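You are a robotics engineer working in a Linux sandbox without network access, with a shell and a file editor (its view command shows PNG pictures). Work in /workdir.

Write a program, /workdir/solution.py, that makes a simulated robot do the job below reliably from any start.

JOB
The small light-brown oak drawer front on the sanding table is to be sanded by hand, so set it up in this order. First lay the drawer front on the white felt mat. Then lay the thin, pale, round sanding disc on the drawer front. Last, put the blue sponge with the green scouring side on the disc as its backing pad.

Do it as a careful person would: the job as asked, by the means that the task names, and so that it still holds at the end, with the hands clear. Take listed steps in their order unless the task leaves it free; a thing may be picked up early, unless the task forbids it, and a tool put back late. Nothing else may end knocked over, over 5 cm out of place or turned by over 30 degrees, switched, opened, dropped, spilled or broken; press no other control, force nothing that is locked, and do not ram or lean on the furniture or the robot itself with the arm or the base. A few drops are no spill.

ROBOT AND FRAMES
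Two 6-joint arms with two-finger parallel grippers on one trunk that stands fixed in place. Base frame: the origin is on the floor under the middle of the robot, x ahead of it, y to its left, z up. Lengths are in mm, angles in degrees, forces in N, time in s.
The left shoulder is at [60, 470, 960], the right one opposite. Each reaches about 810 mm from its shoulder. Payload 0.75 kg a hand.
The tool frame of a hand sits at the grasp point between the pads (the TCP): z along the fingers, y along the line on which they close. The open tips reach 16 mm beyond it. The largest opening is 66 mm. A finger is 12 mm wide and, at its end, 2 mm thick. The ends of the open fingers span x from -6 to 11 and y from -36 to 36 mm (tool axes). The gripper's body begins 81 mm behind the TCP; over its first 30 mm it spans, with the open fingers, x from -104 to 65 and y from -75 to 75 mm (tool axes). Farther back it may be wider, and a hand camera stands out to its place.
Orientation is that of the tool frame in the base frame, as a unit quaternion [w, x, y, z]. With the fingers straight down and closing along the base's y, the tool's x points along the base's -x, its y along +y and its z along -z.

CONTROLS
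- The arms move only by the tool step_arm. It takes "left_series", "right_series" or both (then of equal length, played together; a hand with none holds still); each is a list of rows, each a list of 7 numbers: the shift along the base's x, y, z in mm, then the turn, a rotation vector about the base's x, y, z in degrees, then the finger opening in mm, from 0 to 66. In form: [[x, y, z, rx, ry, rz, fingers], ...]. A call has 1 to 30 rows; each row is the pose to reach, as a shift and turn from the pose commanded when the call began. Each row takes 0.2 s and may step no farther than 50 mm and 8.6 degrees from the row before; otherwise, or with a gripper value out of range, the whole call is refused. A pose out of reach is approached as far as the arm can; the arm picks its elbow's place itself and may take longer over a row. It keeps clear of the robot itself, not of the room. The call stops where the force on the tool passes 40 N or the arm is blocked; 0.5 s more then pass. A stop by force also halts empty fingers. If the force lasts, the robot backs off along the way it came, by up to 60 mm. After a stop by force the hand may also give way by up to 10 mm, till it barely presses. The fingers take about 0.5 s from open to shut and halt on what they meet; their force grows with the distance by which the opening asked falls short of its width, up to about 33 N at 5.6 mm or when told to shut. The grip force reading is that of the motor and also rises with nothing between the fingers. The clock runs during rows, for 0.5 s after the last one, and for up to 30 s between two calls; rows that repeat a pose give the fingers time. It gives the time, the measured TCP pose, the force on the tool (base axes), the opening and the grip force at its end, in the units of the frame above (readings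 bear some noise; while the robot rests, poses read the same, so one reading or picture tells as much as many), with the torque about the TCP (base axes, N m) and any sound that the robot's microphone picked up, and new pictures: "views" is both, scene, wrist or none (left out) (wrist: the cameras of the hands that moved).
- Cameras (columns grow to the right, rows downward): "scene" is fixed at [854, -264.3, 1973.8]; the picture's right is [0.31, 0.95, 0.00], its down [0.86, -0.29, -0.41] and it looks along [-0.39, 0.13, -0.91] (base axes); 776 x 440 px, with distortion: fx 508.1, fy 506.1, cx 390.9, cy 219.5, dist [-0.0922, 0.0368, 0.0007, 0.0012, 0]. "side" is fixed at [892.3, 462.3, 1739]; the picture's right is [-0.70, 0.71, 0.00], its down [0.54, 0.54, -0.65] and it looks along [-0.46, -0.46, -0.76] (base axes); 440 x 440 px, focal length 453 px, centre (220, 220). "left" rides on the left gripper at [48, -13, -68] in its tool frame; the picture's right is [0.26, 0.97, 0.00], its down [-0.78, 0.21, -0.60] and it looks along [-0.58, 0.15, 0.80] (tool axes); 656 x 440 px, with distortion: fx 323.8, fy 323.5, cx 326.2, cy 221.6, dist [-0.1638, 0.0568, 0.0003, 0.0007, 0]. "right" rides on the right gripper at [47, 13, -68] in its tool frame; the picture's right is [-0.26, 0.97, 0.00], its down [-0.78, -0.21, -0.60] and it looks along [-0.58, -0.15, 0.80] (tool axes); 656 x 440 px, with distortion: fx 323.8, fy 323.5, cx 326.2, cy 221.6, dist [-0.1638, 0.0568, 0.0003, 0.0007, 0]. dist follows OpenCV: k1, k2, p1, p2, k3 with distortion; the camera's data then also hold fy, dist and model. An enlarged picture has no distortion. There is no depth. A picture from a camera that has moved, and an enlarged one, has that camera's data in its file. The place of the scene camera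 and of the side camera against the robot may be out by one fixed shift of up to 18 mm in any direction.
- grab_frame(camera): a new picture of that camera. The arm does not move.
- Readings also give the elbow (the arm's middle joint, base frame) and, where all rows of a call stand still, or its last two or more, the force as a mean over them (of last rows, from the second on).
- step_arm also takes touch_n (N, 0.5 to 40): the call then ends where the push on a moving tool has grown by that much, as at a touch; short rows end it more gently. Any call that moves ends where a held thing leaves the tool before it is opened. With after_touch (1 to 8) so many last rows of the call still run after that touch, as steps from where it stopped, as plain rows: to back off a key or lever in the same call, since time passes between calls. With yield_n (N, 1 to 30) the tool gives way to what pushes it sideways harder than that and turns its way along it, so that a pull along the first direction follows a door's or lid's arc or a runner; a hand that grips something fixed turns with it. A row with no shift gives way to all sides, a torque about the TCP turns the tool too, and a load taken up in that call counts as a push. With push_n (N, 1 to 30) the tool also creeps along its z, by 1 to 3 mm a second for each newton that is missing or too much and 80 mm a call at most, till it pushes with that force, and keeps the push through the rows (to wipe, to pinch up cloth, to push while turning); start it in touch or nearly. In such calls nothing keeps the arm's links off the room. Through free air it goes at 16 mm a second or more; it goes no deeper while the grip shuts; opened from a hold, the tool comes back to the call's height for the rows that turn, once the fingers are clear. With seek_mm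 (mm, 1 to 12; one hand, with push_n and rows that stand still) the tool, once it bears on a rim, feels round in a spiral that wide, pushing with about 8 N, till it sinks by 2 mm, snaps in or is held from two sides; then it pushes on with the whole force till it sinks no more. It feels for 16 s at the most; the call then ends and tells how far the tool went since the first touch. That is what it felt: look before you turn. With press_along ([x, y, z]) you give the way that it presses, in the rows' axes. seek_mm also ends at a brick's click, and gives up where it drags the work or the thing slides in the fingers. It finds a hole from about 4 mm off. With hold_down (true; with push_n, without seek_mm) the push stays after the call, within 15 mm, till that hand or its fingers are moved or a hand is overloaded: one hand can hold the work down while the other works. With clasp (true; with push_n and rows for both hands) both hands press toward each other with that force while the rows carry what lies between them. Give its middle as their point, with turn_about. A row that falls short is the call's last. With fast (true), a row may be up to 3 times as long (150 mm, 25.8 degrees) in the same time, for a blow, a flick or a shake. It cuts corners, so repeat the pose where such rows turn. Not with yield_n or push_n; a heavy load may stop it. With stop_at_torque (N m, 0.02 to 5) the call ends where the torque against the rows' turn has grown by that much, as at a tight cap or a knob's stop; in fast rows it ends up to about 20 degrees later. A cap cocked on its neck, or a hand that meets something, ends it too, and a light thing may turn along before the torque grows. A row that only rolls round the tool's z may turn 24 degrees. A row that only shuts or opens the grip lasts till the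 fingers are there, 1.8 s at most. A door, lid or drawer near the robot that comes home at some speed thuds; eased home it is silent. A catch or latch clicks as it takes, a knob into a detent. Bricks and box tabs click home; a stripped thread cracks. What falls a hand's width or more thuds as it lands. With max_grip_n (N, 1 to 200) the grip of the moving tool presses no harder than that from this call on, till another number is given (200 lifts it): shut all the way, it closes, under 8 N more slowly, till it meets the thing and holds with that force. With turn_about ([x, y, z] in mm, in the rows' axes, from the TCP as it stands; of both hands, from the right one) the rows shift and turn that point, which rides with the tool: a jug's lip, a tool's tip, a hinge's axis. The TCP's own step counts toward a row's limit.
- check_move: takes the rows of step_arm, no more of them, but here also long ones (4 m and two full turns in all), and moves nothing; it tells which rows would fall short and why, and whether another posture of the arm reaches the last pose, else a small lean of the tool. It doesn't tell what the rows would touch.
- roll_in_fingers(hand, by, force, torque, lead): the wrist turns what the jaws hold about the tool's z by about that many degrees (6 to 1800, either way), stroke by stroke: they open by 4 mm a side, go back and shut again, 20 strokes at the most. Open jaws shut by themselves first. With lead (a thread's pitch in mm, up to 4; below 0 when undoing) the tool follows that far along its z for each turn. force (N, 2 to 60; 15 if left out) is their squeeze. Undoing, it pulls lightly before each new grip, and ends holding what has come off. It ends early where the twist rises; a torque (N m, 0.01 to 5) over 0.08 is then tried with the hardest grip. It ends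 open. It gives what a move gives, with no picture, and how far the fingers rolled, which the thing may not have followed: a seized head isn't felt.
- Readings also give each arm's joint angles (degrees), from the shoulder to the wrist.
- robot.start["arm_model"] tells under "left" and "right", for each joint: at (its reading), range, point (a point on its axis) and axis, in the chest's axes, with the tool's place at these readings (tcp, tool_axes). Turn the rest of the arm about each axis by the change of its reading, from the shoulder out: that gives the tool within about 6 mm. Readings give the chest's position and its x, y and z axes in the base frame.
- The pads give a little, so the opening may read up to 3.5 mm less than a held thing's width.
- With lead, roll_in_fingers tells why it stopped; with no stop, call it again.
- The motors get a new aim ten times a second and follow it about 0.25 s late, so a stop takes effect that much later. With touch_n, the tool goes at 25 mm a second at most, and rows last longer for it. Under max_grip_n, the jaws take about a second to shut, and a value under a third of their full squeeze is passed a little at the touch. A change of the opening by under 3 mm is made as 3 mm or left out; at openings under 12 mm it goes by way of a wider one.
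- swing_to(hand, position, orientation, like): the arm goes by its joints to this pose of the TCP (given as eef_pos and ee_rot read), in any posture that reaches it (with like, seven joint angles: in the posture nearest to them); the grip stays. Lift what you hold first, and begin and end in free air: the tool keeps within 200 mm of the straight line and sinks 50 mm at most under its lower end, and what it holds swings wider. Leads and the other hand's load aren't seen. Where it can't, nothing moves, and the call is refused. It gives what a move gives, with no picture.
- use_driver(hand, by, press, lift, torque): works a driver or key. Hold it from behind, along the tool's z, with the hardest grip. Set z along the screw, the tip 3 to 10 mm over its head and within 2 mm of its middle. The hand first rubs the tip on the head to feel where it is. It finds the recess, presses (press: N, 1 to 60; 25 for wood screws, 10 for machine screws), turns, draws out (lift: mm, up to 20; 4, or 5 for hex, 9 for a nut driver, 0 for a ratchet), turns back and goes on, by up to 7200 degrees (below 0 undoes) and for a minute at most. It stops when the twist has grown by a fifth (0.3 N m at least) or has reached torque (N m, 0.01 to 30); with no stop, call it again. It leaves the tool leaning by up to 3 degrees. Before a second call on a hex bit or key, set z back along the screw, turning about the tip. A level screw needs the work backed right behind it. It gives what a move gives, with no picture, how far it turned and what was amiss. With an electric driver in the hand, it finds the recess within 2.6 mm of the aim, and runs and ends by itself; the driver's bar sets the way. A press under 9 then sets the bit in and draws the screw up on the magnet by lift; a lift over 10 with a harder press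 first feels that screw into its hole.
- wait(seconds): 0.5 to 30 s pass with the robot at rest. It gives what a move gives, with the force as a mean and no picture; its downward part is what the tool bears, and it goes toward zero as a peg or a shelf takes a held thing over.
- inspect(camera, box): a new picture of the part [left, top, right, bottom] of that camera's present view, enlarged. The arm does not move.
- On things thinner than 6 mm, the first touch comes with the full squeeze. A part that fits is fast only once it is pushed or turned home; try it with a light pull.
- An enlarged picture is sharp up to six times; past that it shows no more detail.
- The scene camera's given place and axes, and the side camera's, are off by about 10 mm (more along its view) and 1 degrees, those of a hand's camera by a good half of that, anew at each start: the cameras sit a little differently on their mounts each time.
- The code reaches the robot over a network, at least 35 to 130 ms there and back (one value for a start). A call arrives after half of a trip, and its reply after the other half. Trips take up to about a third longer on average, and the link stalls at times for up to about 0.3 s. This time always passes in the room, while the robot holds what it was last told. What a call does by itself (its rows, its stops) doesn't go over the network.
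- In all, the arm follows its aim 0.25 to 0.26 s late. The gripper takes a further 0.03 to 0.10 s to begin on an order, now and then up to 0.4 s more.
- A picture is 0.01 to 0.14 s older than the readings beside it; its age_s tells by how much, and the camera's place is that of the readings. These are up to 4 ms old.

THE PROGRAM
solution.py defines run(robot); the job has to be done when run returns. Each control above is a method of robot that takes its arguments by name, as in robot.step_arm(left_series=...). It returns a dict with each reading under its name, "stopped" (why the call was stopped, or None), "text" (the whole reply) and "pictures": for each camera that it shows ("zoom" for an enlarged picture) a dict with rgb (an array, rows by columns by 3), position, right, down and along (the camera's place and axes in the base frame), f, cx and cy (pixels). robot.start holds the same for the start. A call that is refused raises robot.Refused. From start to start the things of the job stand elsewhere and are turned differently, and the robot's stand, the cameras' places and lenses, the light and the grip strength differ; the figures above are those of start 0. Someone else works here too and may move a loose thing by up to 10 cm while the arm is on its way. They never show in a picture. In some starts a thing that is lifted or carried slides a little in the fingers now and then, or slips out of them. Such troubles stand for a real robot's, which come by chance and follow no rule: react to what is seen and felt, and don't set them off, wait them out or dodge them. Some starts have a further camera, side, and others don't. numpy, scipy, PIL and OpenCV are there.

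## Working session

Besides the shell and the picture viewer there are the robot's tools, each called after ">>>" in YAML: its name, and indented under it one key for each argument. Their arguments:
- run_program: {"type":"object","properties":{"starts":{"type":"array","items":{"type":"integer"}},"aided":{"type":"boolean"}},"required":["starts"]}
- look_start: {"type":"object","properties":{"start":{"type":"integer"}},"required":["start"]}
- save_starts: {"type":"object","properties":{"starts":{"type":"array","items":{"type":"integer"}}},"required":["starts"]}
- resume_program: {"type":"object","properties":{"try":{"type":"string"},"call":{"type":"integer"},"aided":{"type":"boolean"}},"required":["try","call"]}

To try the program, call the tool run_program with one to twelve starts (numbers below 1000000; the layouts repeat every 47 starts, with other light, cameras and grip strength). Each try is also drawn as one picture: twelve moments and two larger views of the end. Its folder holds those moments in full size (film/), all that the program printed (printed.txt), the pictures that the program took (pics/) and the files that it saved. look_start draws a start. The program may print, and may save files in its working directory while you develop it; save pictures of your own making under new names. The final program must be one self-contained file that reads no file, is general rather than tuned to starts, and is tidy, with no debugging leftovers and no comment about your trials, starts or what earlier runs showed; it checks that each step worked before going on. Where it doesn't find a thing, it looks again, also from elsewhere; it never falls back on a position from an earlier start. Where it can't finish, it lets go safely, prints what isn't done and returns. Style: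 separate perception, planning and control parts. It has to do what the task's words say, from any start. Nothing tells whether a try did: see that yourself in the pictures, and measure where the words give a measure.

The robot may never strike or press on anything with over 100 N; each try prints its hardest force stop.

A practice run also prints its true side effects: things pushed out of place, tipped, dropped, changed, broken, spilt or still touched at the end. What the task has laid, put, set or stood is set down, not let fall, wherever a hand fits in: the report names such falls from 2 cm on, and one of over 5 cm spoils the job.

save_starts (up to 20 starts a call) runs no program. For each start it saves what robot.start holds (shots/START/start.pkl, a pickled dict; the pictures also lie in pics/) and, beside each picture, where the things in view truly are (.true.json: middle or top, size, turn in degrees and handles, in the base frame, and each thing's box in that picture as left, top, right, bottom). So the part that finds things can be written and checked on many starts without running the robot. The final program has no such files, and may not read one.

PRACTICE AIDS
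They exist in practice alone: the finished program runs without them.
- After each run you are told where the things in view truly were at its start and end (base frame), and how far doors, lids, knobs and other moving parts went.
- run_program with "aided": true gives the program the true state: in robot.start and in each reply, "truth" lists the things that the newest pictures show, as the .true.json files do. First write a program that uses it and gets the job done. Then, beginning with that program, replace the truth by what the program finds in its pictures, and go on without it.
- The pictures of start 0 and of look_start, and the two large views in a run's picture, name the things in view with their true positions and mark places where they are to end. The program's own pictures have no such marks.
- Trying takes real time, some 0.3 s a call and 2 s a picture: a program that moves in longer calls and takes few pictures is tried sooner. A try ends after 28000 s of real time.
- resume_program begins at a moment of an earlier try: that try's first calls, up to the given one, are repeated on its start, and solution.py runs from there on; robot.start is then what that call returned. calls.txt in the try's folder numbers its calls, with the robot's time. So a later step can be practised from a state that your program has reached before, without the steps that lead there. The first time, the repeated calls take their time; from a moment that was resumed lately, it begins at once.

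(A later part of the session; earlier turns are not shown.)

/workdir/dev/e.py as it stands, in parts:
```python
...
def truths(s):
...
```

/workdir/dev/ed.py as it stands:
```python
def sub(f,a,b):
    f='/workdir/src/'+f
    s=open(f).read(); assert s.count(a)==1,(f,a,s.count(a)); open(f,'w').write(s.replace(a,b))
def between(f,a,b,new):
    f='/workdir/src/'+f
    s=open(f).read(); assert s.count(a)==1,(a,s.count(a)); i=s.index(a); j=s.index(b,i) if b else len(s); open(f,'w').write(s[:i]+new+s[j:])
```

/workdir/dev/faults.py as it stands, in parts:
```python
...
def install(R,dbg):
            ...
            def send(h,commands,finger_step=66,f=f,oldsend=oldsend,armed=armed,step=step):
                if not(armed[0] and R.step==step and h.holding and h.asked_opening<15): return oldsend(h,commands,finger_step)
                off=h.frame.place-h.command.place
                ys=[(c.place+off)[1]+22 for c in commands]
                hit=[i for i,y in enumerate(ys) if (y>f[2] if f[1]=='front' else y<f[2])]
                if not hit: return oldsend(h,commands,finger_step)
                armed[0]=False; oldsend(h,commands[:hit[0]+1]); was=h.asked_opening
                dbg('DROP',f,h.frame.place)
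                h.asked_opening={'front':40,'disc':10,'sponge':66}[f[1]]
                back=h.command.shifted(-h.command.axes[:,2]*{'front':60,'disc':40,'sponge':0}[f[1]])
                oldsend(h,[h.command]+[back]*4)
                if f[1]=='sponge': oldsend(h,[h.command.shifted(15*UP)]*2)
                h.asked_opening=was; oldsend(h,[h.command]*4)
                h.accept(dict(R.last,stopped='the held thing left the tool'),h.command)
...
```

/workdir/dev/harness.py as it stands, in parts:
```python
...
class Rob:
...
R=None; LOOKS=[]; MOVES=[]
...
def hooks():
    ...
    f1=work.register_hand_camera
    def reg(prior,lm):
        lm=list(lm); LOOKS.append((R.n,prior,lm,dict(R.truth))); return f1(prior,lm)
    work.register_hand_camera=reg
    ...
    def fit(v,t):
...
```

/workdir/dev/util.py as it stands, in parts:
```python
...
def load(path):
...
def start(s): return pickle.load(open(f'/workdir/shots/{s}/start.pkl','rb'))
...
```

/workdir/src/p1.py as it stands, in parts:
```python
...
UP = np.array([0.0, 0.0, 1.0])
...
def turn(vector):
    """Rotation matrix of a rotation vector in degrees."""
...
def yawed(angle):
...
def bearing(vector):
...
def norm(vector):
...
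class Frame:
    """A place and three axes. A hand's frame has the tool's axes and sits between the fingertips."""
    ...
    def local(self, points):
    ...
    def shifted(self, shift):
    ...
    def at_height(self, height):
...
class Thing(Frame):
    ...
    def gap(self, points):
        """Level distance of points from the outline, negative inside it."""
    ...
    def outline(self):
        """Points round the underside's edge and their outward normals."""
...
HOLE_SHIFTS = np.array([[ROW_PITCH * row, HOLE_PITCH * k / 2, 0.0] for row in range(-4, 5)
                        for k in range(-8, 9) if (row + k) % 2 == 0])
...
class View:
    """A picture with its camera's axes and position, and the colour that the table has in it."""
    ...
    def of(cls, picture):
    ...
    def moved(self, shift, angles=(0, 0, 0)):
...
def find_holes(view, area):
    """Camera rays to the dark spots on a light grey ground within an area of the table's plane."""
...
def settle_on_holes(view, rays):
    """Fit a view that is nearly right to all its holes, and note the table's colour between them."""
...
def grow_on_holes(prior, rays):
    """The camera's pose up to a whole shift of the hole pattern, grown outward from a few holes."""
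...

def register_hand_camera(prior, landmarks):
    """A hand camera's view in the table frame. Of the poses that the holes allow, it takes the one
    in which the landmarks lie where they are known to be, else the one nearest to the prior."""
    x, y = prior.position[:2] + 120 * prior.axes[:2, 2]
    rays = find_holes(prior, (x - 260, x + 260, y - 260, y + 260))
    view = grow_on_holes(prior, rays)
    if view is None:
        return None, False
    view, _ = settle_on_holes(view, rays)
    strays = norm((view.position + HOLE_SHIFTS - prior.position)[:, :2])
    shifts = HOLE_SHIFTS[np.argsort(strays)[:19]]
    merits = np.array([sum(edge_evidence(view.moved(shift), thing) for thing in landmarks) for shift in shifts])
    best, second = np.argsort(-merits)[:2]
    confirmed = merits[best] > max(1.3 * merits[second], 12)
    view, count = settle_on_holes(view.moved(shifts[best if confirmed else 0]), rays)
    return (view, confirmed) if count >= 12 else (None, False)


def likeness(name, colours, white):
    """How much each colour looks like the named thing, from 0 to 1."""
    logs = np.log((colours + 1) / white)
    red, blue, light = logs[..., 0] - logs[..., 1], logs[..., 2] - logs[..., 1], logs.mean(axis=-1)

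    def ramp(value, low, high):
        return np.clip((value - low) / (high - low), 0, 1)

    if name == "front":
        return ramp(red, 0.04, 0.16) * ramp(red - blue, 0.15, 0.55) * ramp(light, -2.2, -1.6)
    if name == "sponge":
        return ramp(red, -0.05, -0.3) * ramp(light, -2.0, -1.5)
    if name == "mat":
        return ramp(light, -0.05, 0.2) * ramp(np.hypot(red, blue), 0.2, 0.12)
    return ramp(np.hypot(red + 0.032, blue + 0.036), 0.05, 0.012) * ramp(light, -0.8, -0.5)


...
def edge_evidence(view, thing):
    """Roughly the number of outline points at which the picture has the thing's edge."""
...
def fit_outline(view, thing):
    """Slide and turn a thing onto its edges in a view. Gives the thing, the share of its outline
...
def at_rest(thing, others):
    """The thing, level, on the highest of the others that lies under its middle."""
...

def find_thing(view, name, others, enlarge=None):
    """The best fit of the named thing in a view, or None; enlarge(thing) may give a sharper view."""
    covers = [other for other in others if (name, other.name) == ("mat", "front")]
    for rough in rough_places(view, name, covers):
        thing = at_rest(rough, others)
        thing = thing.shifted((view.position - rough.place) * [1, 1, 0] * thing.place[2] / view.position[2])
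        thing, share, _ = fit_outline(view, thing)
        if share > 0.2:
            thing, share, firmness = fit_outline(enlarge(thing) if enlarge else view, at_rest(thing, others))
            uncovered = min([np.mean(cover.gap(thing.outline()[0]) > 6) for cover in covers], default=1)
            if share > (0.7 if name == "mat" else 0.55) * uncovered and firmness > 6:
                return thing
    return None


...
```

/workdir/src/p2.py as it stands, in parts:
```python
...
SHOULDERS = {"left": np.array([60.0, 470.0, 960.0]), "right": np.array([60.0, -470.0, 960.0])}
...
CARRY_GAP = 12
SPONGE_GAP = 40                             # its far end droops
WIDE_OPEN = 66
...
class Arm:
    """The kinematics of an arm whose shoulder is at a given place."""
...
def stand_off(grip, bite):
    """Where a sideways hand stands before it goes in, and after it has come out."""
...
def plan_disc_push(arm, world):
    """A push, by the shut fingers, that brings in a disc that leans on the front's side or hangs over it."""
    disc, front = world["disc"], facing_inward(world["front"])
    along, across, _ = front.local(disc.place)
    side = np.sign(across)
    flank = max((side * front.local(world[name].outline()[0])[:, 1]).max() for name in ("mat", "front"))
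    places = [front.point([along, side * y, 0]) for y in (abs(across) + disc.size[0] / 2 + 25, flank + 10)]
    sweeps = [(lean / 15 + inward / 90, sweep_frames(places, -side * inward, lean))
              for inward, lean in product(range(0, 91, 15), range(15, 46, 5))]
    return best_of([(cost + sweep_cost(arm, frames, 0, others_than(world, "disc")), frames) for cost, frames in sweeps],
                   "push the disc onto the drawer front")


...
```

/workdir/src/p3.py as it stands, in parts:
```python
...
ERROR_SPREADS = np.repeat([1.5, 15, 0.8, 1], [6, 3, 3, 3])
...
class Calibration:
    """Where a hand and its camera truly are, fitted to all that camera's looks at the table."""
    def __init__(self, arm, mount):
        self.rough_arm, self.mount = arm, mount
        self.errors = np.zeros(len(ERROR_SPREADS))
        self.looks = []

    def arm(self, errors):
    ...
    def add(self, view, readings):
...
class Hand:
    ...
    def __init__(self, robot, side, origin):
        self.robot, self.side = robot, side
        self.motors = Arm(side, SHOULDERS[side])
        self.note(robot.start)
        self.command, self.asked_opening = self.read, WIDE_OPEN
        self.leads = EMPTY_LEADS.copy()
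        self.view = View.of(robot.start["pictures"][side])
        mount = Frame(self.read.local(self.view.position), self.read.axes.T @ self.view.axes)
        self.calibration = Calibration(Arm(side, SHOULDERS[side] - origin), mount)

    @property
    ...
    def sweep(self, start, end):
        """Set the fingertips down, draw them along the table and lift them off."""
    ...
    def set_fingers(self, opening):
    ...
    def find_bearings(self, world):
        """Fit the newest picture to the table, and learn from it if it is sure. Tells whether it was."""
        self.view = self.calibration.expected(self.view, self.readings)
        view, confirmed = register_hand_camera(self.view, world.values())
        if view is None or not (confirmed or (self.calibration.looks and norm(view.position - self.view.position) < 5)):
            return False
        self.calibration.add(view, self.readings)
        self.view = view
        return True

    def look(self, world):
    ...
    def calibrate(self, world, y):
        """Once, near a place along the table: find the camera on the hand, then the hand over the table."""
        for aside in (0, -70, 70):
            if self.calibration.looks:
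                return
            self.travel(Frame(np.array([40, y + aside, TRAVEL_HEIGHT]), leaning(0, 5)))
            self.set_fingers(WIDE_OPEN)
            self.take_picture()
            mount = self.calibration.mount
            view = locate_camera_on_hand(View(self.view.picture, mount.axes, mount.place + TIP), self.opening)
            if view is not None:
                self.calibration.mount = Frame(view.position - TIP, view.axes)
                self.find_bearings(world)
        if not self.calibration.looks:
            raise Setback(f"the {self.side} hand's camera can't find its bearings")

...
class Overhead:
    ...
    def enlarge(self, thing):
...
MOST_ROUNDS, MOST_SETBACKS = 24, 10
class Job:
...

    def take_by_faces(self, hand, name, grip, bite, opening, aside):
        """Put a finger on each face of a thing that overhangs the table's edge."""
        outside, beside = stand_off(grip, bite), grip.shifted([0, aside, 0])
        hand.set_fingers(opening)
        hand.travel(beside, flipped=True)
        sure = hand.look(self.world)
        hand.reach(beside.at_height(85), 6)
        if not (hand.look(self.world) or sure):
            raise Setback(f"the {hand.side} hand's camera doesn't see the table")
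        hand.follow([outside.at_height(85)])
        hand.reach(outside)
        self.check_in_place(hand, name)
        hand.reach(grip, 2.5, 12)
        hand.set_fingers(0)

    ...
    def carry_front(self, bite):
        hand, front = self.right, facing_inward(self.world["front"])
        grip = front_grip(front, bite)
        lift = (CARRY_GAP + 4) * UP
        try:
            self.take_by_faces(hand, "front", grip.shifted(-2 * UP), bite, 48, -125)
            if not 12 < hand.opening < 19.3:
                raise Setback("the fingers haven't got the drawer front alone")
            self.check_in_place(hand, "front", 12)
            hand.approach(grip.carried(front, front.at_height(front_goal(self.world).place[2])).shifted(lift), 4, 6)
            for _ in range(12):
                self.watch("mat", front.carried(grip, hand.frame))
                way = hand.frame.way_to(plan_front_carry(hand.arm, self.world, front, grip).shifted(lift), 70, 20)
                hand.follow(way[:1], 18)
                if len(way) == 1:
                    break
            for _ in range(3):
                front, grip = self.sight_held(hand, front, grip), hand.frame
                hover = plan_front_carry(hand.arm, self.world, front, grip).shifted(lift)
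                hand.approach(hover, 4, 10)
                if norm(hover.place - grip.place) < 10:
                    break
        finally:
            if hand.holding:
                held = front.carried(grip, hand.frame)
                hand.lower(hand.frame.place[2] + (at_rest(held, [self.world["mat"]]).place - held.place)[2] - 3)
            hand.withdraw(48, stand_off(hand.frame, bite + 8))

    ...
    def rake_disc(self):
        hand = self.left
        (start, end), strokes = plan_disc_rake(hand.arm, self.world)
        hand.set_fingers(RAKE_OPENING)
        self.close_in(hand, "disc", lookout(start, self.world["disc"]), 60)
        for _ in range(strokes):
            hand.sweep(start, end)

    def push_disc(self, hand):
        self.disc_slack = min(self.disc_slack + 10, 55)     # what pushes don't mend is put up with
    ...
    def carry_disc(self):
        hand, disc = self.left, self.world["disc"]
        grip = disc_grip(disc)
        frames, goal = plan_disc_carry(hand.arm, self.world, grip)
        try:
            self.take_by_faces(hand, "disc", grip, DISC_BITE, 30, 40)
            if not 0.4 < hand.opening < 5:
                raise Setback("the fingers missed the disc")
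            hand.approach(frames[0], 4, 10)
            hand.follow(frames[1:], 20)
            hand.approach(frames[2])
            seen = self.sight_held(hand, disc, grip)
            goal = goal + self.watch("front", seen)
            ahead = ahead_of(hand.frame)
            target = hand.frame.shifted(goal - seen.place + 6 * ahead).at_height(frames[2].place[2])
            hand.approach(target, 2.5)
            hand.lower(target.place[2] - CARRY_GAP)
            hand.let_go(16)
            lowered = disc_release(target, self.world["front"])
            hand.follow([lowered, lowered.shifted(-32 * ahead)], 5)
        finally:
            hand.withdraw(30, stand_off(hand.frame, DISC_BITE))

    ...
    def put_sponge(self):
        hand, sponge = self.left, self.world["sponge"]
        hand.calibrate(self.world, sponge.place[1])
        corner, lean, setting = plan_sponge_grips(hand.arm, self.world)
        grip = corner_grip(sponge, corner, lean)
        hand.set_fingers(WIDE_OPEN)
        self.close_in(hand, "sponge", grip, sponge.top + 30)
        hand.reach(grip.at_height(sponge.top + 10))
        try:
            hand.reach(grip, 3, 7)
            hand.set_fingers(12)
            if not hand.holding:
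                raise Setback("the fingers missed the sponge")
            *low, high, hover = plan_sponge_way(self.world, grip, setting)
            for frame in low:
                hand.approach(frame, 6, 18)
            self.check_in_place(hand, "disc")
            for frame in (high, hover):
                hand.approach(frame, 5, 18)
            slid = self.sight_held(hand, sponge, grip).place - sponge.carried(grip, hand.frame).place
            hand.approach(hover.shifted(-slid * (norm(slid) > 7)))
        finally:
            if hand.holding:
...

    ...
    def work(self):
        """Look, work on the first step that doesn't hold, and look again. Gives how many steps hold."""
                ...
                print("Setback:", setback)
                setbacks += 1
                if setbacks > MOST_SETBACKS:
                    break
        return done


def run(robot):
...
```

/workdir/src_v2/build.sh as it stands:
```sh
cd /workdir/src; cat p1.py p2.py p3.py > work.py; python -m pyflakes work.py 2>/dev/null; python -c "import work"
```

```bash
cd /workdir; cat > /tmp/e4.py <<'E'
from ed import *
between('p1.py','def register_hand_camera(','def likeness(','''def register_hand_camera(prior, spread, landmarks):
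    """A hand camera's view in the table frame, or None if it isn't sure. The holes allow many poses; it
    takes the one that has the landmarks in their places and lies within about the spread of the prior."""
    x, y = prior.position[:2] + 120 * prior.axes[:2, 2]
    rays = find_holes(prior, (x - 260, x + 260, y - 260, y + 260))
    view = grow_on_holes(prior, rays)
    if view is None:
        return None
    view, _ = settle_on_holes(view, rays)
    strays = norm((view.position + HOLE_SHIFTS - prior.position)[:, :2])
    nearest = np.argsort(strays)[:19]
    merits = np.array([sum(edge_evidence(view.moved(HOLE_SHIFTS[i]), thing) for thing in landmarks)
                       - (strays[i] / spread) ** 2 for i in nearest])
    best, second = np.argsort(-merits)[:2]
    view, count = settle_on_holes(view.moved(HOLE_SHIFTS[nearest[best]]), rays)
    return view if count >= 12 and merits[best] > merits[second] + 8 else None


''')
sub('p3.py','''        view, confirmed = register_hand_camera(self.view, world.values())
        if view is None or not (confirmed or (self.calibration.looks and norm(view.position - self.view.position) < 5)):
            return False
        self.calibration.add(view, self.readings)
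        self.view = view
        return True
''','''        view = register_hand_camera(self.view, 4 if self.calibration.looks else 15, world.values())
        if view:
            self.calibration.add(view, self.readings)
            self.view = view
        return view is not None
''')
E
PYTHONPATH=/workdir/dev:$PYTHONPATH python /tmp/e4.py && sh src/build.sh; cd dev; cat > looks.py <<'E'
from e import *
import glob,collections,re,work
from multiprocessing import Pool
def one(d):
    L=pickle.load(open(d+'/log.pkl','rb')); txt=open(d+'/dbg.txt').read(); out=[]
    steps=[(int(n),s) for s,n in re.findall(r'STEP (\w+) #(\d+)',txt)]
    for n,prior,lm,tr,*sp in L['looks'][:30]:
        step=([s for m,s in steps if m<n] or ['-'])[-1]
        if step=='search': continue
        first=step=='-' or (step=='carry_front' and prior.axes[2,2]<-.5)
        spread=sp[0] if sp else 15 if first else 4
        calls=[]; f=work.edge_evidence
        def ev(v,t): r=f(v,t); calls.append((r,norm((v.position-prior.position)[:2]))); return r
        work.edge_evidence=ev; view=register_hand_camera(prior,spread,lm); work.edge_evidence=f
        cnt=0; margin=0
        if calls:
            c=np.array(calls).reshape(19,-1,2); m=np.sort(c[:,:,0].sum(1)-(c[:,0,1]/spread)**2); margin=m[-1]-m[-2]
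        if view is not None:
            x, y = prior.position[:2] + 120 * prior.axes[:2, 2]
            cnt=settle_on_holes(view,find_holes(prior,(x-260,x+260,y-260,y+260)))[1]
        out.append(('first' if spread>5 else step,'hi' if prior.position[2]>100 or 'carry' not in step else 'lo',view is not None,margin,cnt,0 if view is None else norm(view.position-prior.position),d[-12:],n))
    return out
if __name__=='__main__':
    ds=[d for p in sys.argv[1:] for d in sorted(glob.glob(f'/workdir/runs/{p}_start*'))]
    res=sum(Pool(2).map(one,ds),[])
    for k in sorted({r[:2] for r in res}):
        rs=[r for r in res if r[:2]==k]; c=[r[4] for r in rs if r[2]]
        print(k,len(rs),'ok',sum(r[2] for r in rs),'margins',np.sort([r[3] for r in rs if r[3]])[:4],'holes',np.percentile(c,[0,10,50]),'strays',np.sort([r[5] for r in rs])[-4:])
E
python looks.py 022 023 024 027
```

```text
('carry_disc', 'hi') 47 ok 47 margins [42.7 43.  44.6 44.7] holes [20. 26. 33.] strays [4.7 5.1 5.1 6.2]
('carry_disc', 'lo') 47 ok 47 margins [45.7 45.8 48.5 49.1] holes [17. 23. 28.] strays [0.9 1.  1.  1.1]
('carry_front', 'hi') 54 ok 43 margins [43.7 43.7 44.6 46.1] holes [12. 13. 15.] strays [ 6.5  6.7  7.9 11.4]
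('carry_front', 'lo') 58 ok 54 margins [23.5 29.8 43.  44.2] holes [12.  14.3 19. ] strays [ 6.5  8.  10.  10. ]
('drag_front', 'hi') 113 ok 111 margins [24.3 25.4 33.4 33.9] holes [12. 32. 74.] strays [4.2 5.  7.6 7.8]
('first', 'hi') 93 ok 93 margins [ 9.9 26.2 26.5 30.8] holes [45.  55.4 81. ] strays [30.4 31.  31.2 31.2]
('push_disc', 'hi') 4 ok 4 margins [ 66.3  87.8  88.4 106.9] holes [47.  50.3 62.5] strays [0.3 0.6 0.7 1.4]
('put_sponge', 'hi') 103 ok 103 margins [49.4 50.9 53.2 58. ] holes [22. 39. 77.] strays [2.6 3.1 3.2 3.9]
('rake_disc', 'hi') 100 ok 100 margins [62.6 64.1 66.4 66.6] holes [32.  44.  65.5] strays [2.4 2.4 2.6 2.9]
```

```bash
cd /workdir; for s in 0 1; do grep -B4 -A14 "STEP push_disc" runs/027_start$s/dbg.txt | grep -v look | cut -c1-140; done; cd dev; cat > d_.py <<'E'
from e import *
for s in (0,1):
    L=pickle.load(open(f'/workdir/runs/027_start{s}/log.pkl','rb'))
    for n,k,kw,r in L['calls']:
        if n==(137,133)[s]:
            w,*xyz=r['left_ee_rot']; A=Rotation.from_quat([*xyz,w]).as_matrix(); print(bearing(A[:,2]),np.degrees(np.arccos(-A[2,2])))
E
python d_.py
```

```text
    mat [ 60.9 -21.8   0. ] yaw 0.0 true [ 61.5 -22. ] z[-1.  7.] yaw -90.0 tilt 90
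    front [ 64.5 -23.9   5.5] yaw -1.6 true [ 64.5 -24. ] z[ 6. 27.] yaw -2.0 tilt 0
    disc [63.9 14.3 26.5] yaw -90.0 true [63.5 14. ] z[20. 33.] yaw -138.0 tilt 4
    sponge [105.2 297.5   0. ] yaw -61.8 true [105.5 296. ] z[32.] yaw None tilt None
STEP push_disc #125 t123.5
  travel #126 t126.7 l tip [ 35.  113.3 135.7] op 30.0 gf 0.0 F [-18  13  -9] q [37 26 53 -5 88 22] 
  reach 1 err [-0.7 -0.4  1.2] #128 t128.3 l tip [ 65.8 101.4  76.2] op 30.0 gf 0.1 F [-20  13  -8] q [36 32 53 -5 81 21]
  confirm #130 disc [63.9 14.2 26.5] yaw -90.0 exp [63.9 14.3 26.5] 1.00 30.0 true [63.5 14. ] z[20. 33.] yaw -138.0 tilt 4
  fingers (0,) #131 t130.1 l tip [ 67.  101.   76.1] op 0.0 gf 25.7 F [-14   9  -4] q [36 32 53 -5 80 21]
  follow   err [ 0.8 -1.   0.8] #132 t131.1 l tip [ 67.3 100.8  38.8] op 0.0 gf 25.3 F [ 14 -10   6] q [36 32 61 -5 73 21]
  reach 1 err [0.5 0.9 1.8] #133 t132.1 l tip [ 66.9 102.7  13.1] op 0.0 gf 25.1 F [ 4 -2  6] q [36 32 65 -6 69 23]
  follow C err [ 0.2 -1.   6.6] #134 t133.5 l tip [ 66.6 100.8   0.9] op 0.0 gf 25.8 F [ 7 -6 19] q [36 32 67 -6 66 22]
  follow C err [4.6 9.6 6.9] #135 t134.9 l tip [70.  75.9  1.2] op 0.0 gf 25.6 F [-22  22   6] q [38 37 59 -7 70 25]
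  follow   err [-1.1  1.6 -8.2] #136 t136.1 l tip [64.4 71.9 18.1] op 0.0 gf 25.1 F [-2  4 -8] q [39 37 55 -6 75 24]
  fingers (66,) #137 t137.7 l tip [64.6 71.3 22.1] op 65.7 gf 0.2 F [-3  3 -8] q [39 37 55 -6 75 24]
  follow   err [0.4 0.3 4.3] #138 t139.0 l tip [ 28.4 100.9 134.3] op 65.7 gf 0.0 F [-2  1 -8] q [39 26 52 -6 88 23]
  travel #139 t140.8 l tip [-173.6  412.5  193.1] op 65.7 gf 0.1 F [10 -2  6] q [  0 -24 101   0 103   0] 
    mat [ 60.9 -21.7   0. ] yaw 0.0 true [ 61.5 -22. ] z[-1.  7.] yaw -90.0 tilt 90
    front [ 62.7 -24.5   5.5] yaw -1.6 true [ 61.5 -25. ] z[ 6. 27.] yaw -2.0 tilt 0
    disc [62.1 36.7 26.5] yaw -90.0 true [62.5 36. ] z[27. 29.] yaw -20.0 tilt 0
    sponge [ 73.2 357.1   0. ] yaw -16.9 true [ 73.5 356. ] z[32.] yaw None tilt None
STEP push_disc #121 t118.6
  travel #122 t121.8 l tip [ 54.3 132.6 136.2] op 30.0 gf 0.0 F [-17  16  -9] q [43 25 58 -7 67 14] 
  reach 1 err [-0.5  0.8  2.7] #124 t123.4 l tip [ 64.  124.9  77.7] op 30.0 gf 0.0 F [ 4 -2  7] q [43 27 66 -7 58 14]
  confirm #126 disc [62.1 36.7 26.5] yaw -90.0 exp [62.1 36.7 26.5] 1.00 30.0 true [62.5 36. ] z[27. 29.] yaw -20.0 tilt 0
  fingers (0,) #127 t125.1 l tip [ 64.4 125.1  75.2] op 0.0 gf 25.8 F [-2  0  4] q [43 27 66 -8 58 15]
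  follow   err [ 0.1  0.5 -0.5] #128 t126.1 l tip [ 64.7 124.6  37.5] op 0.0 gf 25.2 F [ 3 -3  8] q [43 28 71 -8 52 16]
  reach 1 err [ 0.4 -0.4  0.3] #129 t127.1 l tip [ 64.9 123.8  12.8] op 0.0 gf 25.9 F [ 3 -2  7] q [43 29 74 -8 47 16]
  follow C err [1.6 0.1 6.9] #130 t128.4 l tip [ 66.2 124.2   2.4] op 0.0 gf 25.7 F [ 5 -4 17] q [ 43  30  76 -10  44  18]
  follow C err [4.7 6.6 7.3] #131 t130.2 l tip [67.6 73.   2.8] op 0.0 gf 25.4 F [-20  25   2] q [ 47  38  62 -12  51  23]
  follow   err [ -1.6   0.4 -11.1] #132 t131.4 l tip [61.5 70.8 16.4] op 0.0 gf 25.5 F [ -2   1 -10] q [ 47  38  59 -10  56  21]
  fingers (66,) #133 t133.0 l tip [62.3 71.5 19.1] op 65.7 gf 0.1 F [ 5 -4 -5] q [ 47  38  59 -10  56  20]
  follow   err [-0.2  1.1  5.4] #134 t134.4 l tip [ 38.6  97.6 135.4] op 65.7 gf 0.0 F [-1  1 -9] q [47 28 52 -9 71 18]
  travel #135 t136.2 l tip [-163.2  507.3  193. ] op 65.7 gf 0.0 F [12 -1  8] q [  0 -24 101   0 102   0] 
-22.487751229862734 12.06529255943477
-36.06917455414104 29.684952045219156
```

```bash
cd /workdir; cat > /tmp/e5.py <<'E'
from ed import *
sub('p1.py','merits[second] + 8 else','merits[second] + 12 else')
sub('p1.py','''def find_thing(''','''def propped(thing, front):
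    """The thing as it would lie with one edge on the table and leaning on the front's long side."""
    outward = front.axes[:, 1] * np.sign(front.local(thing.place)[1])
    reach = ((thing.outline()[0] - thing.place) @ outward).max()
    tilt = np.arctan2(front.top, max(front.gap(thing.place), 0) + 0.93 * reach)
    axes = turn(np.degrees(tilt) * np.cross(UP, outward)) @ yawed(thing.yaw)
    return replace(thing, axes=axes).at_height(reach * np.sin(tilt))


def find_thing(''')
sub('p1.py','''            thing, share, firmness = fit_outline(enlarge(thing) if enlarge else view, at_rest(thing, others))
''','''            sharp = enlarge(thing) if enlarge else view
            poses = [at_rest(thing, others)] + [propped(thing, other) for other in others if name != "mat" and
                                                other.name == "front" and -15 < other.gap(thing.place) < 70]
            thing, share, firmness = max((fit_outline(sharp, pose) for pose in poses), key=lambda fit: fit[1])
''')
sub('p2.py','flank + 10)]','flank + 6)]')
sub('p2.py','SPONGE_GAP = 40 ','SPONGE_GAP = 32 ')
sub('p3.py','''        hand.sweep(start, end)
        hand.set_fingers(WIDE_OPEN)
''','''        hand.sweep(start, end)
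''')
sub('p3.py','(norm(slid) > 7)','(norm(slid) > 16)')
sub('p3.py','''        self.view = View.of(robot.start["pictures"][side])
        mount = Frame(self.read.local(self.view.position), self.read.axes.T @ self.view.axes)
        self.calibration = Calibration(Arm(side, SHOULDERS[side] - origin), mount)
''','''        self.view = View.of(robot.start["pictures"][side])
        mount = Frame(self.read.local(self.view.position), self.read.axes.T @ self.view.axes)
        self.calibration = Calibration(Arm(side, SHOULDERS[side] - origin), mount)
''')
sub('p3.py','''        self.rough_arm, self.mount = arm, mount
        self.errors = np.zeros(len(ERROR_SPREADS))
        self.looks = []
''','''        self.rough_arm, self.rough_mount = arm, mount
        self.forget()

    def forget(self):
        self.mount, self.errors, self.looks = self.rough_mount, np.zeros(len(ERROR_SPREADS)), []
''')
sub('p3.py','''            mount = self.calibration.mount
''','''            mount = self.calibration.rough_mount
''')
sub('p3.py','''"""Once, near a place along the table: find''','''"""Unless that is known, near a place along the table: find''')
sub('p3.py','''                setbacks += 1
                if setbacks > MOST_SETBACKS:
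                    break
''','''                setbacks += 1
                if setbacks > MOST_SETBACKS:
                    break
                for hand in (self.left, self.right):
                    hand.calibration.forget()
''')
sub('p3.py','''    def take_by_faces(self, hand, name, grip, bite, opening, aside):
        """Put a finger on each face of a thing that overhangs the table's edge."""
        outside, beside = stand_off(grip, bite), grip.shifted([0, aside, 0])
''','''    def take_by_faces(self, hand, name, grip, bite, opening, aside):
        """Put a finger on each face of a thing that overhangs the table's edge, after a look from aside."""
        outside, beside = stand_off(grip, bite), grip.shifted(aside)
''')
sub('p3.py','bite, 48, -125)','bite, 48, [50, -165, 0])')
sub('p3.py','DISC_BITE, 30, 40)','DISC_BITE, 30, [0, 40, 0])')
E
PYTHONPATH=/workdir/dev:$PYTHONPATH python /tmp/e5.py && sh src/build.sh; python - <<'E'
s=open('/workdir/dev/harness.py').read()
s=s.replace("def reg(prior,lm):","def reg(prior,sp,lm):").replace("dict(R.truth))); return f1(prior,lm)","dict(R.truth),sp)); return f1(prior,sp,lm)")
open('/workdir/dev/harness.py','w').write(s)
s=open('/workdir/dev/faults.py').read()
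s=s.replace("{'front':40,'disc':10,'sponge':66}","{'front':66,'disc':40,'sponge':66}")
s=s.replace("back=h.command.shifted(-h.command.axes[:,2]*{'front':60,'disc':40,'sponge':0}[f[1]])\n                oldsend(h,[h.command]+[back]*4)",
"down=h.command.shifted(UP*{'front':-18,'disc':-5,'sponge':0}[f[1]]); back=down.shifted(-h.command.axes[:,2]*{'front':80,'disc':70,'sponge':0}[f[1]])\n                oldsend(h,[down]*3+[back]*4)")
open('/workdir/dev/faults.py','w').write(s)
E
cat > dev/faults.json <<'E'
{"12":[["disc_dy",40]],"13":[["disc_dy",70]],"2":[["disc_dy",90]],"3":[["disc_dy",118]],
"4":[["drop","front",-110]],"5":[["drop","front",-60]],"6":[["drop","disc",150]],"14":[["sponge_off",0,95]],"15":[["drop","disc",100]],
"16":[["sponge_off",0,55]],"17":[["disc_dy",-50]]}
E
```

```text
(no output)
```

>>> run_program:
  starts: [2,3,4,5,6,12,13,14,15,16,17]
  aided: true

```text
start 2: the program ran to its end; ended at 182 s after 176 calls; force stops 0; side effects: none; picture: runs/028_start2/film.png
truly, at the start (base frame, mm): oak drawer front middle [580.0, -255.0, 930.0], turned -11.0 degrees; clean filter mat middle [510.0, -15.0, 924.0], turned -90.0 degrees; new P240 sanding disc middle [522.0, 171.0, 921.0], turned 11.0 degrees; sponge middle [509.0, 408.0, 936.0]; emergency stop middle [688.0, -841.0, 870.0], slid to 0.0 (shut 0.0, open 6.0); zone selector middle [670.0, -876.0, 859.0], turned to 0.0 degrees (shut 0.0, open 90.0); yellow reset button middle [650.0, -909.0, 853.0], slid to -0.0 (shut 0.0, open 4.0); vacuum selector middle [628.0, -937.0, 855.0], turned to 0.0 degrees (shut 0.0, open 60.0)
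truly, at the end (base frame, mm): oak drawer front middle [512.0, -22.0, 936.0], turned 0.0 degrees; clean filter mat middle [510.0, -15.0, 923.0], turned -90.0 degrees; new P240 sanding disc middle [512.0, -2.0, 946.0], turned -44.0 degrees; sponge middle [511.0, 1.0, 963.0]
truly, parts that move: emergency stop slides from 0 (shut) to 6 (open) mm: 0 at the start, 0 to 0 on the way, 0 at the end; zone selector turns from 0 (shut) to 90 (open) degrees: 0 at the start, 0 to 0 on the way, 0 at the end; yellow reset button slides from 0 (shut) to 4 (open) mm: -0 at the start, -0 to -0 on the way, -0 at the end; vacuum selector turns from 0 (shut) to 60 (open) degrees: 0 at the start, 0 to 0 on the way, 0 at the end; fan filter louvre turns from 0 (shut) to 80 (open) degrees: -0 at the start, -0 to -0 on the way, -0 at the end
Done.

start 3: the program ran to its end; ended at 187 s after 200 calls; force stops 0; side effects: none; picture: runs/028_start3/film.png
truly, at the start (base frame, mm): oak drawer front middle [497.0, -231.0, 930.0], turned 179.0 degrees; clean filter mat middle [460.0, -15.0, 924.0], turned -90.0 degrees; new P240 sanding disc middle [537.0, 225.0, 921.0], turned -136.0 degrees; sponge middle [509.0, 515.0, 936.0]; emergency stop middle [638.0, -841.0, 870.0], slid to 0.0 (shut 0.0, open 6.0); zone selector middle [620.0, -876.0, 859.0], turned to 0.0 degrees (shut 0.0, open 90.0); yellow reset button middle [600.0, -909.0, 853.0], slid to -0.0 (shut 0.0, open 4.0); vacuum selector middle [578.0, -937.0, 855.0], turned to 0.0 degrees (shut 0.0, open 60.0); red stop button middle [560.0, -968.0, 849.0], slid to -0.0 (shut 0.0, open 4.0)
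truly, at the end (base frame, mm): oak drawer front middle [464.0, -25.0, 936.0], turned -179.0 degrees; clean filter mat middle [460.0, -16.0, 923.0], turned -90.0 degrees; new P240 sanding disc middle [464.0, -2.0, 946.0], turned 167.0 degrees; sponge middle [467.0, -1.0, 963.0]
truly, parts that move: emergency stop slides from 0 (shut) to 6 (open) mm: 0 at the start, 0 to 0 on the way, 0 at the end; zone selector turns from 0 (shut) to 90 (open) degrees: 0 at the start, 0 to 0 on the way, 0 at the end; yellow reset button slides from 0 (shut) to 4 (open) mm: -0 at the start, -0 to -0 on the way, -0 at the end; vacuum selector turns from 0 (shut) to 60 (open) degrees: 0 at the start, 0 to 0 on the way, 0 at the end; red stop button slides from 0 (shut) to 4 (open) mm: -0 at the start, -0 to -0 on the way, -0 at the end; fan filter louvre turns from 0 (shut) to 80 (open) degrees: -0 at the start, -0 to -0 on the way, -0 at the end; sander switch slides from 0 (shut) to 10 (open) mm: 0 at the start, 0 to 0 on the way, 0 at the end
Done.

start 4: the program ran to its end; ended at 266 s after 378 calls; force stops 0; side effects: none; picture: runs/028_start4/film.png
truly, at the start (base frame, mm): oak drawer front middle [522.0, -246.0, 930.0], turned -4.0 degrees; clean filter mat middle [460.0, -15.0, 924.0], turned -90.0 degrees; new P240 sanding disc middle [476.0, 204.0, 921.0], turned -108.0 degrees; sponge middle [497.0, 395.0, 936.0]; emergency stop middle [638.0, -841.0, 870.0], slid to 0.0 (shut 0.0, open 6.0); zone selector middle [620.0, -876.0, 859.0], turned to 0.0 degrees (shut 0.0, open 90.0); yellow reset button middle [600.0, -909.0, 853.0], slid to -0.0 (shut 0.0, open 4.0); vacuum selector middle [578.0, -937.0, 855.0], turned to 0.0 degrees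 (shut 0.0, open 60.0); red stop button middle [560.0, -968.0, 849.0], slid to -0.0 (shut 0.0, open 4.0); green start button middle [539.0, -999.0, 847.0], slid to -0.0 (shut 0.0, open 4.0)
truly, at the end (base frame, mm): oak drawer front middle [461.0, -129.0, 935.0], turned -1.0 degrees; clean filter mat middle [460.0, -15.0, 923.0], turned -90.0 degrees; new P240 sanding disc middle [476.0, 204.0, 921.0], turned -108.0 degrees; sponge middle [497.0, 395.0, 936.0]
truly, parts that move: emergency stop slides from 0 (shut) to 6 (open) mm: 0 at the start, 0 to 0 on the way, 0 at the end; zone selector turns from 0 (shut) to 90 (open) degrees: 0 at the start, 0 to 0 on the way, 0 at the end; yellow reset button slides from 0 (shut) to 4 (open) mm: -0 at the start, -0 to -0 on the way, -0 at the end; vacuum selector turns from 0 (shut) to 60 (open) degrees: 0 at the start, 0 to 0 on the way, 0 at the end; red stop button slides from 0 (shut) to 4 (open) mm: -0 at the start, -0 to -0 on the way, -0 at the end; green start button slides from 0 (shut) to 4 (open) mm: -0 at the start, -0 to -0 on the way, -0 at the end
Setback: the front isn't where it was
Setback: the right hand has lost its hold
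Setback: can't find the mat
Setback: can't find the mat
Setback: can't find the mat
Setback: can't find the mat
Setback: can't find the mat
Setback: can't find the mat
Setback: can't find the mat
Setback: can't find the mat
Setback: can't find the mat
Not done: the drawer front on the mat; the disc on the drawer front; the sponge on the disc.

start 5: the program ran to its end; ended at 199 s after 206 calls; force stops 1, the hardest at 40 N; side effects: none; picture: runs/028_start5/film.png
truly, at the start (base frame, mm): oak drawer front middle [497.0, -295.0, 930.0], turned -3.0 degrees; clean filter mat middle [460.0, -65.0, 924.0], turned -90.0 degrees; new P240 sanding disc middle [455.0, 103.0, 921.0], turned -73.0 degrees; sponge middle [462.0, 382.0, 936.0]
truly, at the end (base frame, mm): oak drawer front middle [458.0, -64.0, 936.0], turned 0.0 degrees; clean filter mat middle [460.0, -65.0, 923.0], turned -90.0 degrees; new P240 sanding disc middle [456.0, -57.0, 945.0], turned -146.0 degrees; sponge middle [456.0, -59.0, 963.0]
truly, parts that move: fan filter louvre turns from 0 (shut) to 80 (open) degrees: -0 at the start, -0 to -0 on the way, -0 at the end; sander switch slides from 0 (shut) to 10 (open) mm: 0 at the start, 0 to 0 on the way, 0 at the end
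Setback: the right hand stopped in row 2 (right hand): the force on the tool passed its limit at 40 N (the readings are
Setback: the right hand has lost its hold
Done.

start 6: the program ran to its end; ended at 244 s after 251 calls; force stops 1, the hardest at 40 N; side effects: none; picture: runs/028_start6/film.png
truly, at the start (base frame, mm): oak drawer front middle [575.0, -312.0, 930.0], turned -36.0 degrees; clean filter mat middle [510.0, -65.0, 924.0], turned -90.0 degrees; new P240 sanding disc middle [526.0, 206.0, 921.0], turned 108.0 degrees; sponge middle [497.0, 373.0, 936.0]
truly, at the end (base frame, mm): oak drawer front middle [510.0, -69.0, 936.0], turned -1.0 degrees; clean filter mat middle [510.0, -65.0, 923.0], turned -90.0 degrees; new P240 sanding disc middle [496.0, -51.0, 945.0], turned 77.0 degrees; sponge middle [494.0, -45.0, 963.0]
truly, parts that move: fan filter louvre turns from 0 (shut) to 80 (open) degrees: -0 at the start, -0 to -0 on the way, -0 at the end
Setback: the front isn't where it was
Setback: the left hand has lost its hold
Setback: the left hand stopped in row 5 (left hand): the force on the tool passed its limit at 40 N (the readings are f
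Done.

start 12: the program ran to its end; ended at 169 s after 177 calls; force stops 0; side effects: none; picture: runs/028_start12/film.png
truly, at the start (base frame, mm): oak drawer front middle [503.0, -261.0, 930.0], turned 29.0 degrees; clean filter mat middle [460.0, -15.0, 924.0], turned -90.0 degrees; new P240 sanding disc middle [465.0, 205.0, 921.0], turned -159.0 degrees; sponge middle [532.0, 494.0, 936.0]; emergency stop middle [638.0, -841.0, 870.0], slid to 0.0 (shut 0.0, open 6.0)
truly, at the end (base frame, mm): oak drawer front middle [458.0, -21.0, 936.0], turned -2.0 degrees; clean filter mat middle [460.0, -15.0, 923.0], turned -90.0 degrees; new P240 sanding disc middle [458.0, -6.0, 945.0], turned 133.0 degrees; sponge middle [459.0, -10.0, 963.0]
truly, parts that move: emergency stop slides from 0 (shut) to 6 (open) mm: 0 at the start, 0 to 0 on the way, 0 at the end; fan filter louvre turns from 0 (shut) to 80 (open) degrees: -0 at the start, -0 to -0 on the way, -0 at the end; sander switch slides from 0 (shut) to 10 (open) mm: 0 at the start, 0 to 0 on the way, 0 at the end
Done.

start 13: the program ran to its end; ended at 145 s after 143 calls; force stops 0; side effects: none; picture: runs/028_start13/film.png
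truly, at the start (base frame, mm): oak drawer front middle [590.0, -297.0, 930.0], turned 0.0 degrees; clean filter mat middle [560.0, -65.0, 924.0], turned -90.0 degrees; new P240 sanding disc middle [619.0, 145.0, 921.0], turned -93.0 degrees; sponge middle [690.0, 329.0, 936.0]
truly, at the end (base frame, mm): oak drawer front middle [559.0, -65.0, 936.0], turned 0.0 degrees; clean filter mat middle [560.0, -65.0, 923.0], turned -90.0 degrees; new P240 sanding disc middle [561.0, -47.0, 945.0], turned -155.0 degrees; sponge middle [558.0, -47.0, 963.0]
truly, parts that move: fan filter louvre turns from 0 (shut) to 80 (open) degrees: -0 at the start, -0 to -0 on the way, -0 at the end; sander switch slides from 0 (shut) to 10 (open) mm: 0 at the start, 0 to 0 on the way, 0 at the end
Done.

start 14: the program ran to its end; ended at 154 s after 163 calls; force stops 0; side effects: none; picture: runs/028_start14/film.png
truly, at the start (base frame, mm): oak drawer front middle [540.0, -247.0, 930.0], turned 0.0 degrees; clean filter mat middle [510.0, -15.0, 924.0], turned -90.0 degrees; new P240 sanding disc middle [520.0, 151.0, 921.0], turned -90.0 degrees; sponge middle [546.0, 374.0, 936.0]; emergency stop middle [688.0, -841.0, 870.0], slid to 0.0 (shut 0.0, open 6.0); zone selector middle [670.0, -876.0, 859.0], turned to 0.0 degrees (shut 0.0, open 90.0); vacuum selector middle [628.0, -937.0, 855.0], turned to 0.0 degrees (shut 0.0, open 60.0); yellow reset button middle [650.0, -909.0, 853.0], slid to -0.0 (shut 0.0, open 4.0); red stop button middle [610.0, -968.0, 849.0], slid to -0.0 (shut 0.0, open 4.0)
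truly, at the end (base frame, mm): oak drawer front middle [509.0, -17.0, 936.0], turned 0.0 degrees; clean filter mat middle [510.0, -16.0, 923.0], turned -90.0 degrees; new P240 sanding disc middle [506.0, -16.0, 947.0], turned -162.0 degrees; sponge middle [509.0, -20.0, 965.0]
truly, parts that move: emergency stop slides from 0 (shut) to 6 (open) mm: 0 at the start, 0 to 0 on the way, 0 at the end; zone selector turns from 0 (shut) to 90 (open) degrees: 0 at the start, 0 to 0 on the way, 0 at the end; vacuum selector turns from 0 (shut) to 60 (open) degrees: 0 at the start, 0 to 0 on the way, 0 at the end; yellow reset button slides from 0 (shut) to 4 (open) mm: -0 at the start, -0 to -0 on the way, -0 at the end; red stop button slides from 0 (shut) to 4 (open) mm: -0 at the start, -0 to -0 on the way, -0 at the end; fan filter louvre turns from 0 (shut) to 80 (open) degrees: -0 at the start, -0 to -0 on the way, -0 at the end; sander switch slides from 0 (shut) to 10 (open) mm: 0 at the start, 0 to 0 on the way, 0 at the end
Done.

start 15: the program ran to its end; ended at 185 s after 195 calls; force stops 0; side effects: none; picture: runs/028_start15/film.png
truly, at the start (base frame, mm): oak drawer front middle [547.0, -249.0, 930.0], turned 11.0 degrees; clean filter mat middle [510.0, -15.0, 924.0], turned -90.0 degrees; new P240 sanding disc middle [545.0, 271.0, 921.0], turned 116.0 degrees; sponge middle [535.0, 466.0, 936.0]; emergency stop middle [688.0, -841.0, 870.0], slid to 0.0 (shut 0.0, open 6.0); zone selector middle [670.0, -876.0, 859.0], turned to 0.0 degrees (shut 0.0, open 90.0); yellow reset button middle [650.0, -909.0, 853.0], slid to -0.0 (shut 0.0, open 4.0); vacuum selector middle [628.0, -937.0, 855.0], turned to 0.0 degrees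 (shut 0.0, open 60.0)
truly, at the end (base frame, mm): oak drawer front middle [513.0, -22.0, 936.0], turned 1.0 degrees; clean filter mat middle [510.0, -16.0, 923.0], turned -90.0 degrees; new P240 sanding disc middle [496.0, 0.0, 946.0], turned 76.0 degrees; sponge middle [490.0, 3.0, 963.0]
truly, parts that move: emergency stop slides from 0 (shut) to 6 (open) mm: 0 at the start, 0 to 0 on the way, 0 at the end; zone selector turns from 0 (shut) to 90 (open) degrees: 0 at the start, 0 to 0 on the way, 0 at the end; yellow reset button slides from 0 (shut) to 4 (open) mm: -0 at the start, -0 to -0 on the way, -0 at the end; vacuum selector turns from 0 (shut) to 60 (open) degrees: 0 at the start, 0 to 0 on the way, 0 at the end; fan filter louvre turns from 0 (shut) to 80 (open) degrees: -0 at the start, -0 to -0 on the way, -0 at the end; sander switch slides from 0 (shut) to 10 (open) mm: 0 at the start, 0 to 0 on the way, 0 at the end
Setback: the left hand has lost its hold
Done.

start 16: the program ran to its end; ended at 184 s after 184 calls; force stops 0; side effects: none; picture: runs/028_start16/film.png
truly, at the start (base frame, mm): oak drawer front middle [587.0, -361.0, 930.0], turned -36.0 degrees; clean filter mat middle [510.0, -115.0, 924.0], turned -90.0 degrees; new P240 sanding disc middle [508.0, 106.0, 921.0], turned 70.0 degrees; sponge middle [483.0, 390.0, 936.0]
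truly, at the end (base frame, mm): oak drawer front middle [508.0, -112.0, 936.0], turned 0.0 degrees; clean filter mat middle [510.0, -114.0, 923.0], turned -90.0 degrees; new P240 sanding disc middle [507.0, -113.0, 947.0], turned -2.0 degrees; sponge middle [507.0, -106.0, 965.0]
truly, parts that move: fan filter louvre turns from 0 (shut) to 80 (open) degrees: -0 at the start, -0 to -0 on the way, -0 at the end; sander switch slides from 0 (shut) to 10 (open) mm: 0 at the start, 0 to 0 on the way, 0 at the end
Done.

start 17: the program ran to its end; ended at 174 s after 185 calls; force stops 0; side effects: none; picture: runs/028_start17/film.png
truly, at the start (base frame, mm): oak drawer front middle [501.0, -271.0, 930.0], turned 40.0 degrees; clean filter mat middle [460.0, -15.0, 924.0], turned -90.0 degrees; new P240 sanding disc middle [547.0, 199.0, 921.0], turned 48.0 degrees; sponge middle [456.0, 445.0, 936.0]
truly, at the end (base frame, mm): oak drawer front middle [465.0, -16.0, 936.0], turned 5.0 degrees; clean filter mat middle [460.0, -15.0, 923.0], turned -89.0 degrees; new P240 sanding disc middle [461.0, -29.0, 946.0], turned -25.0 degrees; sponge middle [458.0, -23.0, 963.0]
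truly, parts that move: sander switch slides from 0 (shut) to 10 (open) mm: 0 at the start, 0 to 0 on the way, 0 at the end
Done.
```

```bash
cd /workdir; python dev/summ.py 028 | cut -c1-200 | awk '!seen[$0]++' | grep -v "can't find"
```

```text
028_start2 drag_front carry_front rake_disc carry_disc push_disc push_disc put_sponge | f-m [ 2. -7.] d-f [ 0. 20.] s-d [-1.  3.] z [16. 26. 43.]
   faults [['disc_dy', 90]]
      #121 push_disc front moved [ 1. -7.  0.]
      #156 STOP stopped in row 1 (left hand): the held thing left 
028_start3 drag_front carry_front rake_disc carry_disc push_disc push_disc put_sponge | f-m [ 4. -9.] d-f [ 0. 23.] s-d [3. 1.] z [16. 26. 43.]
   faults [['disc_dy', 118]]
      #134 push_disc front moved [  1. -11.   0.]
      #175 STOP stopped in row 3 (left hand): the held thing left 
028_start4 drag_front drag_front carry_front search search search search search search search search search | f-m [   1. -114.] d-f [ 15. 333.] s-d [ 21. 191.] z [15.  1. 16.]
   faults [['drop', 'front', -110]]
      #17 Setback: the front isn't where it was
      #70 Setback: the right hand has lost its hold
028_start5 drag_front drag_front carry_front carry_front rake_disc carry_disc put_sponge | f-m [-2.  1.] d-f [-2.  7.] s-d [ 0. -2.] z [16. 25. 43.]
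   faults [['drop', 'front', -60]]
      #19 STOP stopped in row 2 (right hand): the force on the to
      #183 STOP stopped in row 2 (left hand): the held thing left 
      #21 Setback: the right hand stopped in row 2 (right hand): the force on the tool passed its limit at
      #75 Setback: the right hand has lost its hold
028_start6 drag_front carry_front drag_front carry_front rake_disc carry_disc push_disc push_disc push_disc put_sponge | f-m [ 0. -4.] d-f [-14.  18.] s-d [-2.  6.] z [16. 25. 43.]
   faults [['drop', 'disc', 150]]
      #169 STOP stopped in row 5 (left hand): the force on the too
      #228 STOP stopped in row 1 (left hand): the held thing left 
      #242 put_sponge disc moved [ 5. -3. -1.]
      #41 Setback: the front isn't where it was
      #148 Setback: the left hand has lost its hold
      #169 Setback: the left hand stopped in row 5 (left hand): the force on the tool passed its limit at 
028_start12 drag_front carry_front rake_disc carry_disc push_disc put_sponge | f-m [-2. -6.] d-f [ 0. 15.] s-d [ 1. -4.] z [16. 25. 43.]
   faults [['disc_dy', 40]]
      #152 STOP stopped in row 3 (left hand): the held thing left 
028_start13 carry_front rake_disc carry_disc push_disc put_sponge | f-m [-1.  0.] d-f [ 2. 18.] s-d [-3.  0.] z [16. 25. 43.]
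   faults [['disc_dy', 70]]
      #134 put_sponge disc moved [4. 1. 0.]
028_start14 carry_front rake_disc carry_disc put_sponge put_sponge | f-m [-1. -1.] d-f [-3.  1.] s-d [ 3. -4.] z [16. 27. 45.]
   faults [['sponge_off', 0, 95]]
028_start15 drag_front carry_front rake_disc carry_disc push_disc push_disc put_sponge | f-m [ 3. -6.] d-f [-17.  22.] s-d [-6.  3.] z [16. 26. 43.]
   faults [['drop', 'disc', 100]]
      #134 push_disc front moved [ 1. -6.  0.]
      #111 Setback: the left hand has lost its hold
028_start16 drag_front carry_front rake_disc carry_disc put_sponge put_sponge | f-m [-2.  2.] d-f [-1. -1.] s-d [0. 7.] z [16. 27. 45.]
   faults [['sponge_off', 0, 55]]
028_start17 drag_front carry_front rake_disc carry_disc push_disc put_sponge | f-m [ 5. -1.] d-f [ -4. -13.] s-d [-3.  6.] z [16. 26. 43.]
   faults [['disc_dy', -50]]
      #108 carry_disc front moved [ 10. -12.   0.]
      #118 carry_disc front moved [-4.  9.  0.]
      #158 STOP stopped in row 1 (left hand): the held thing left 
```

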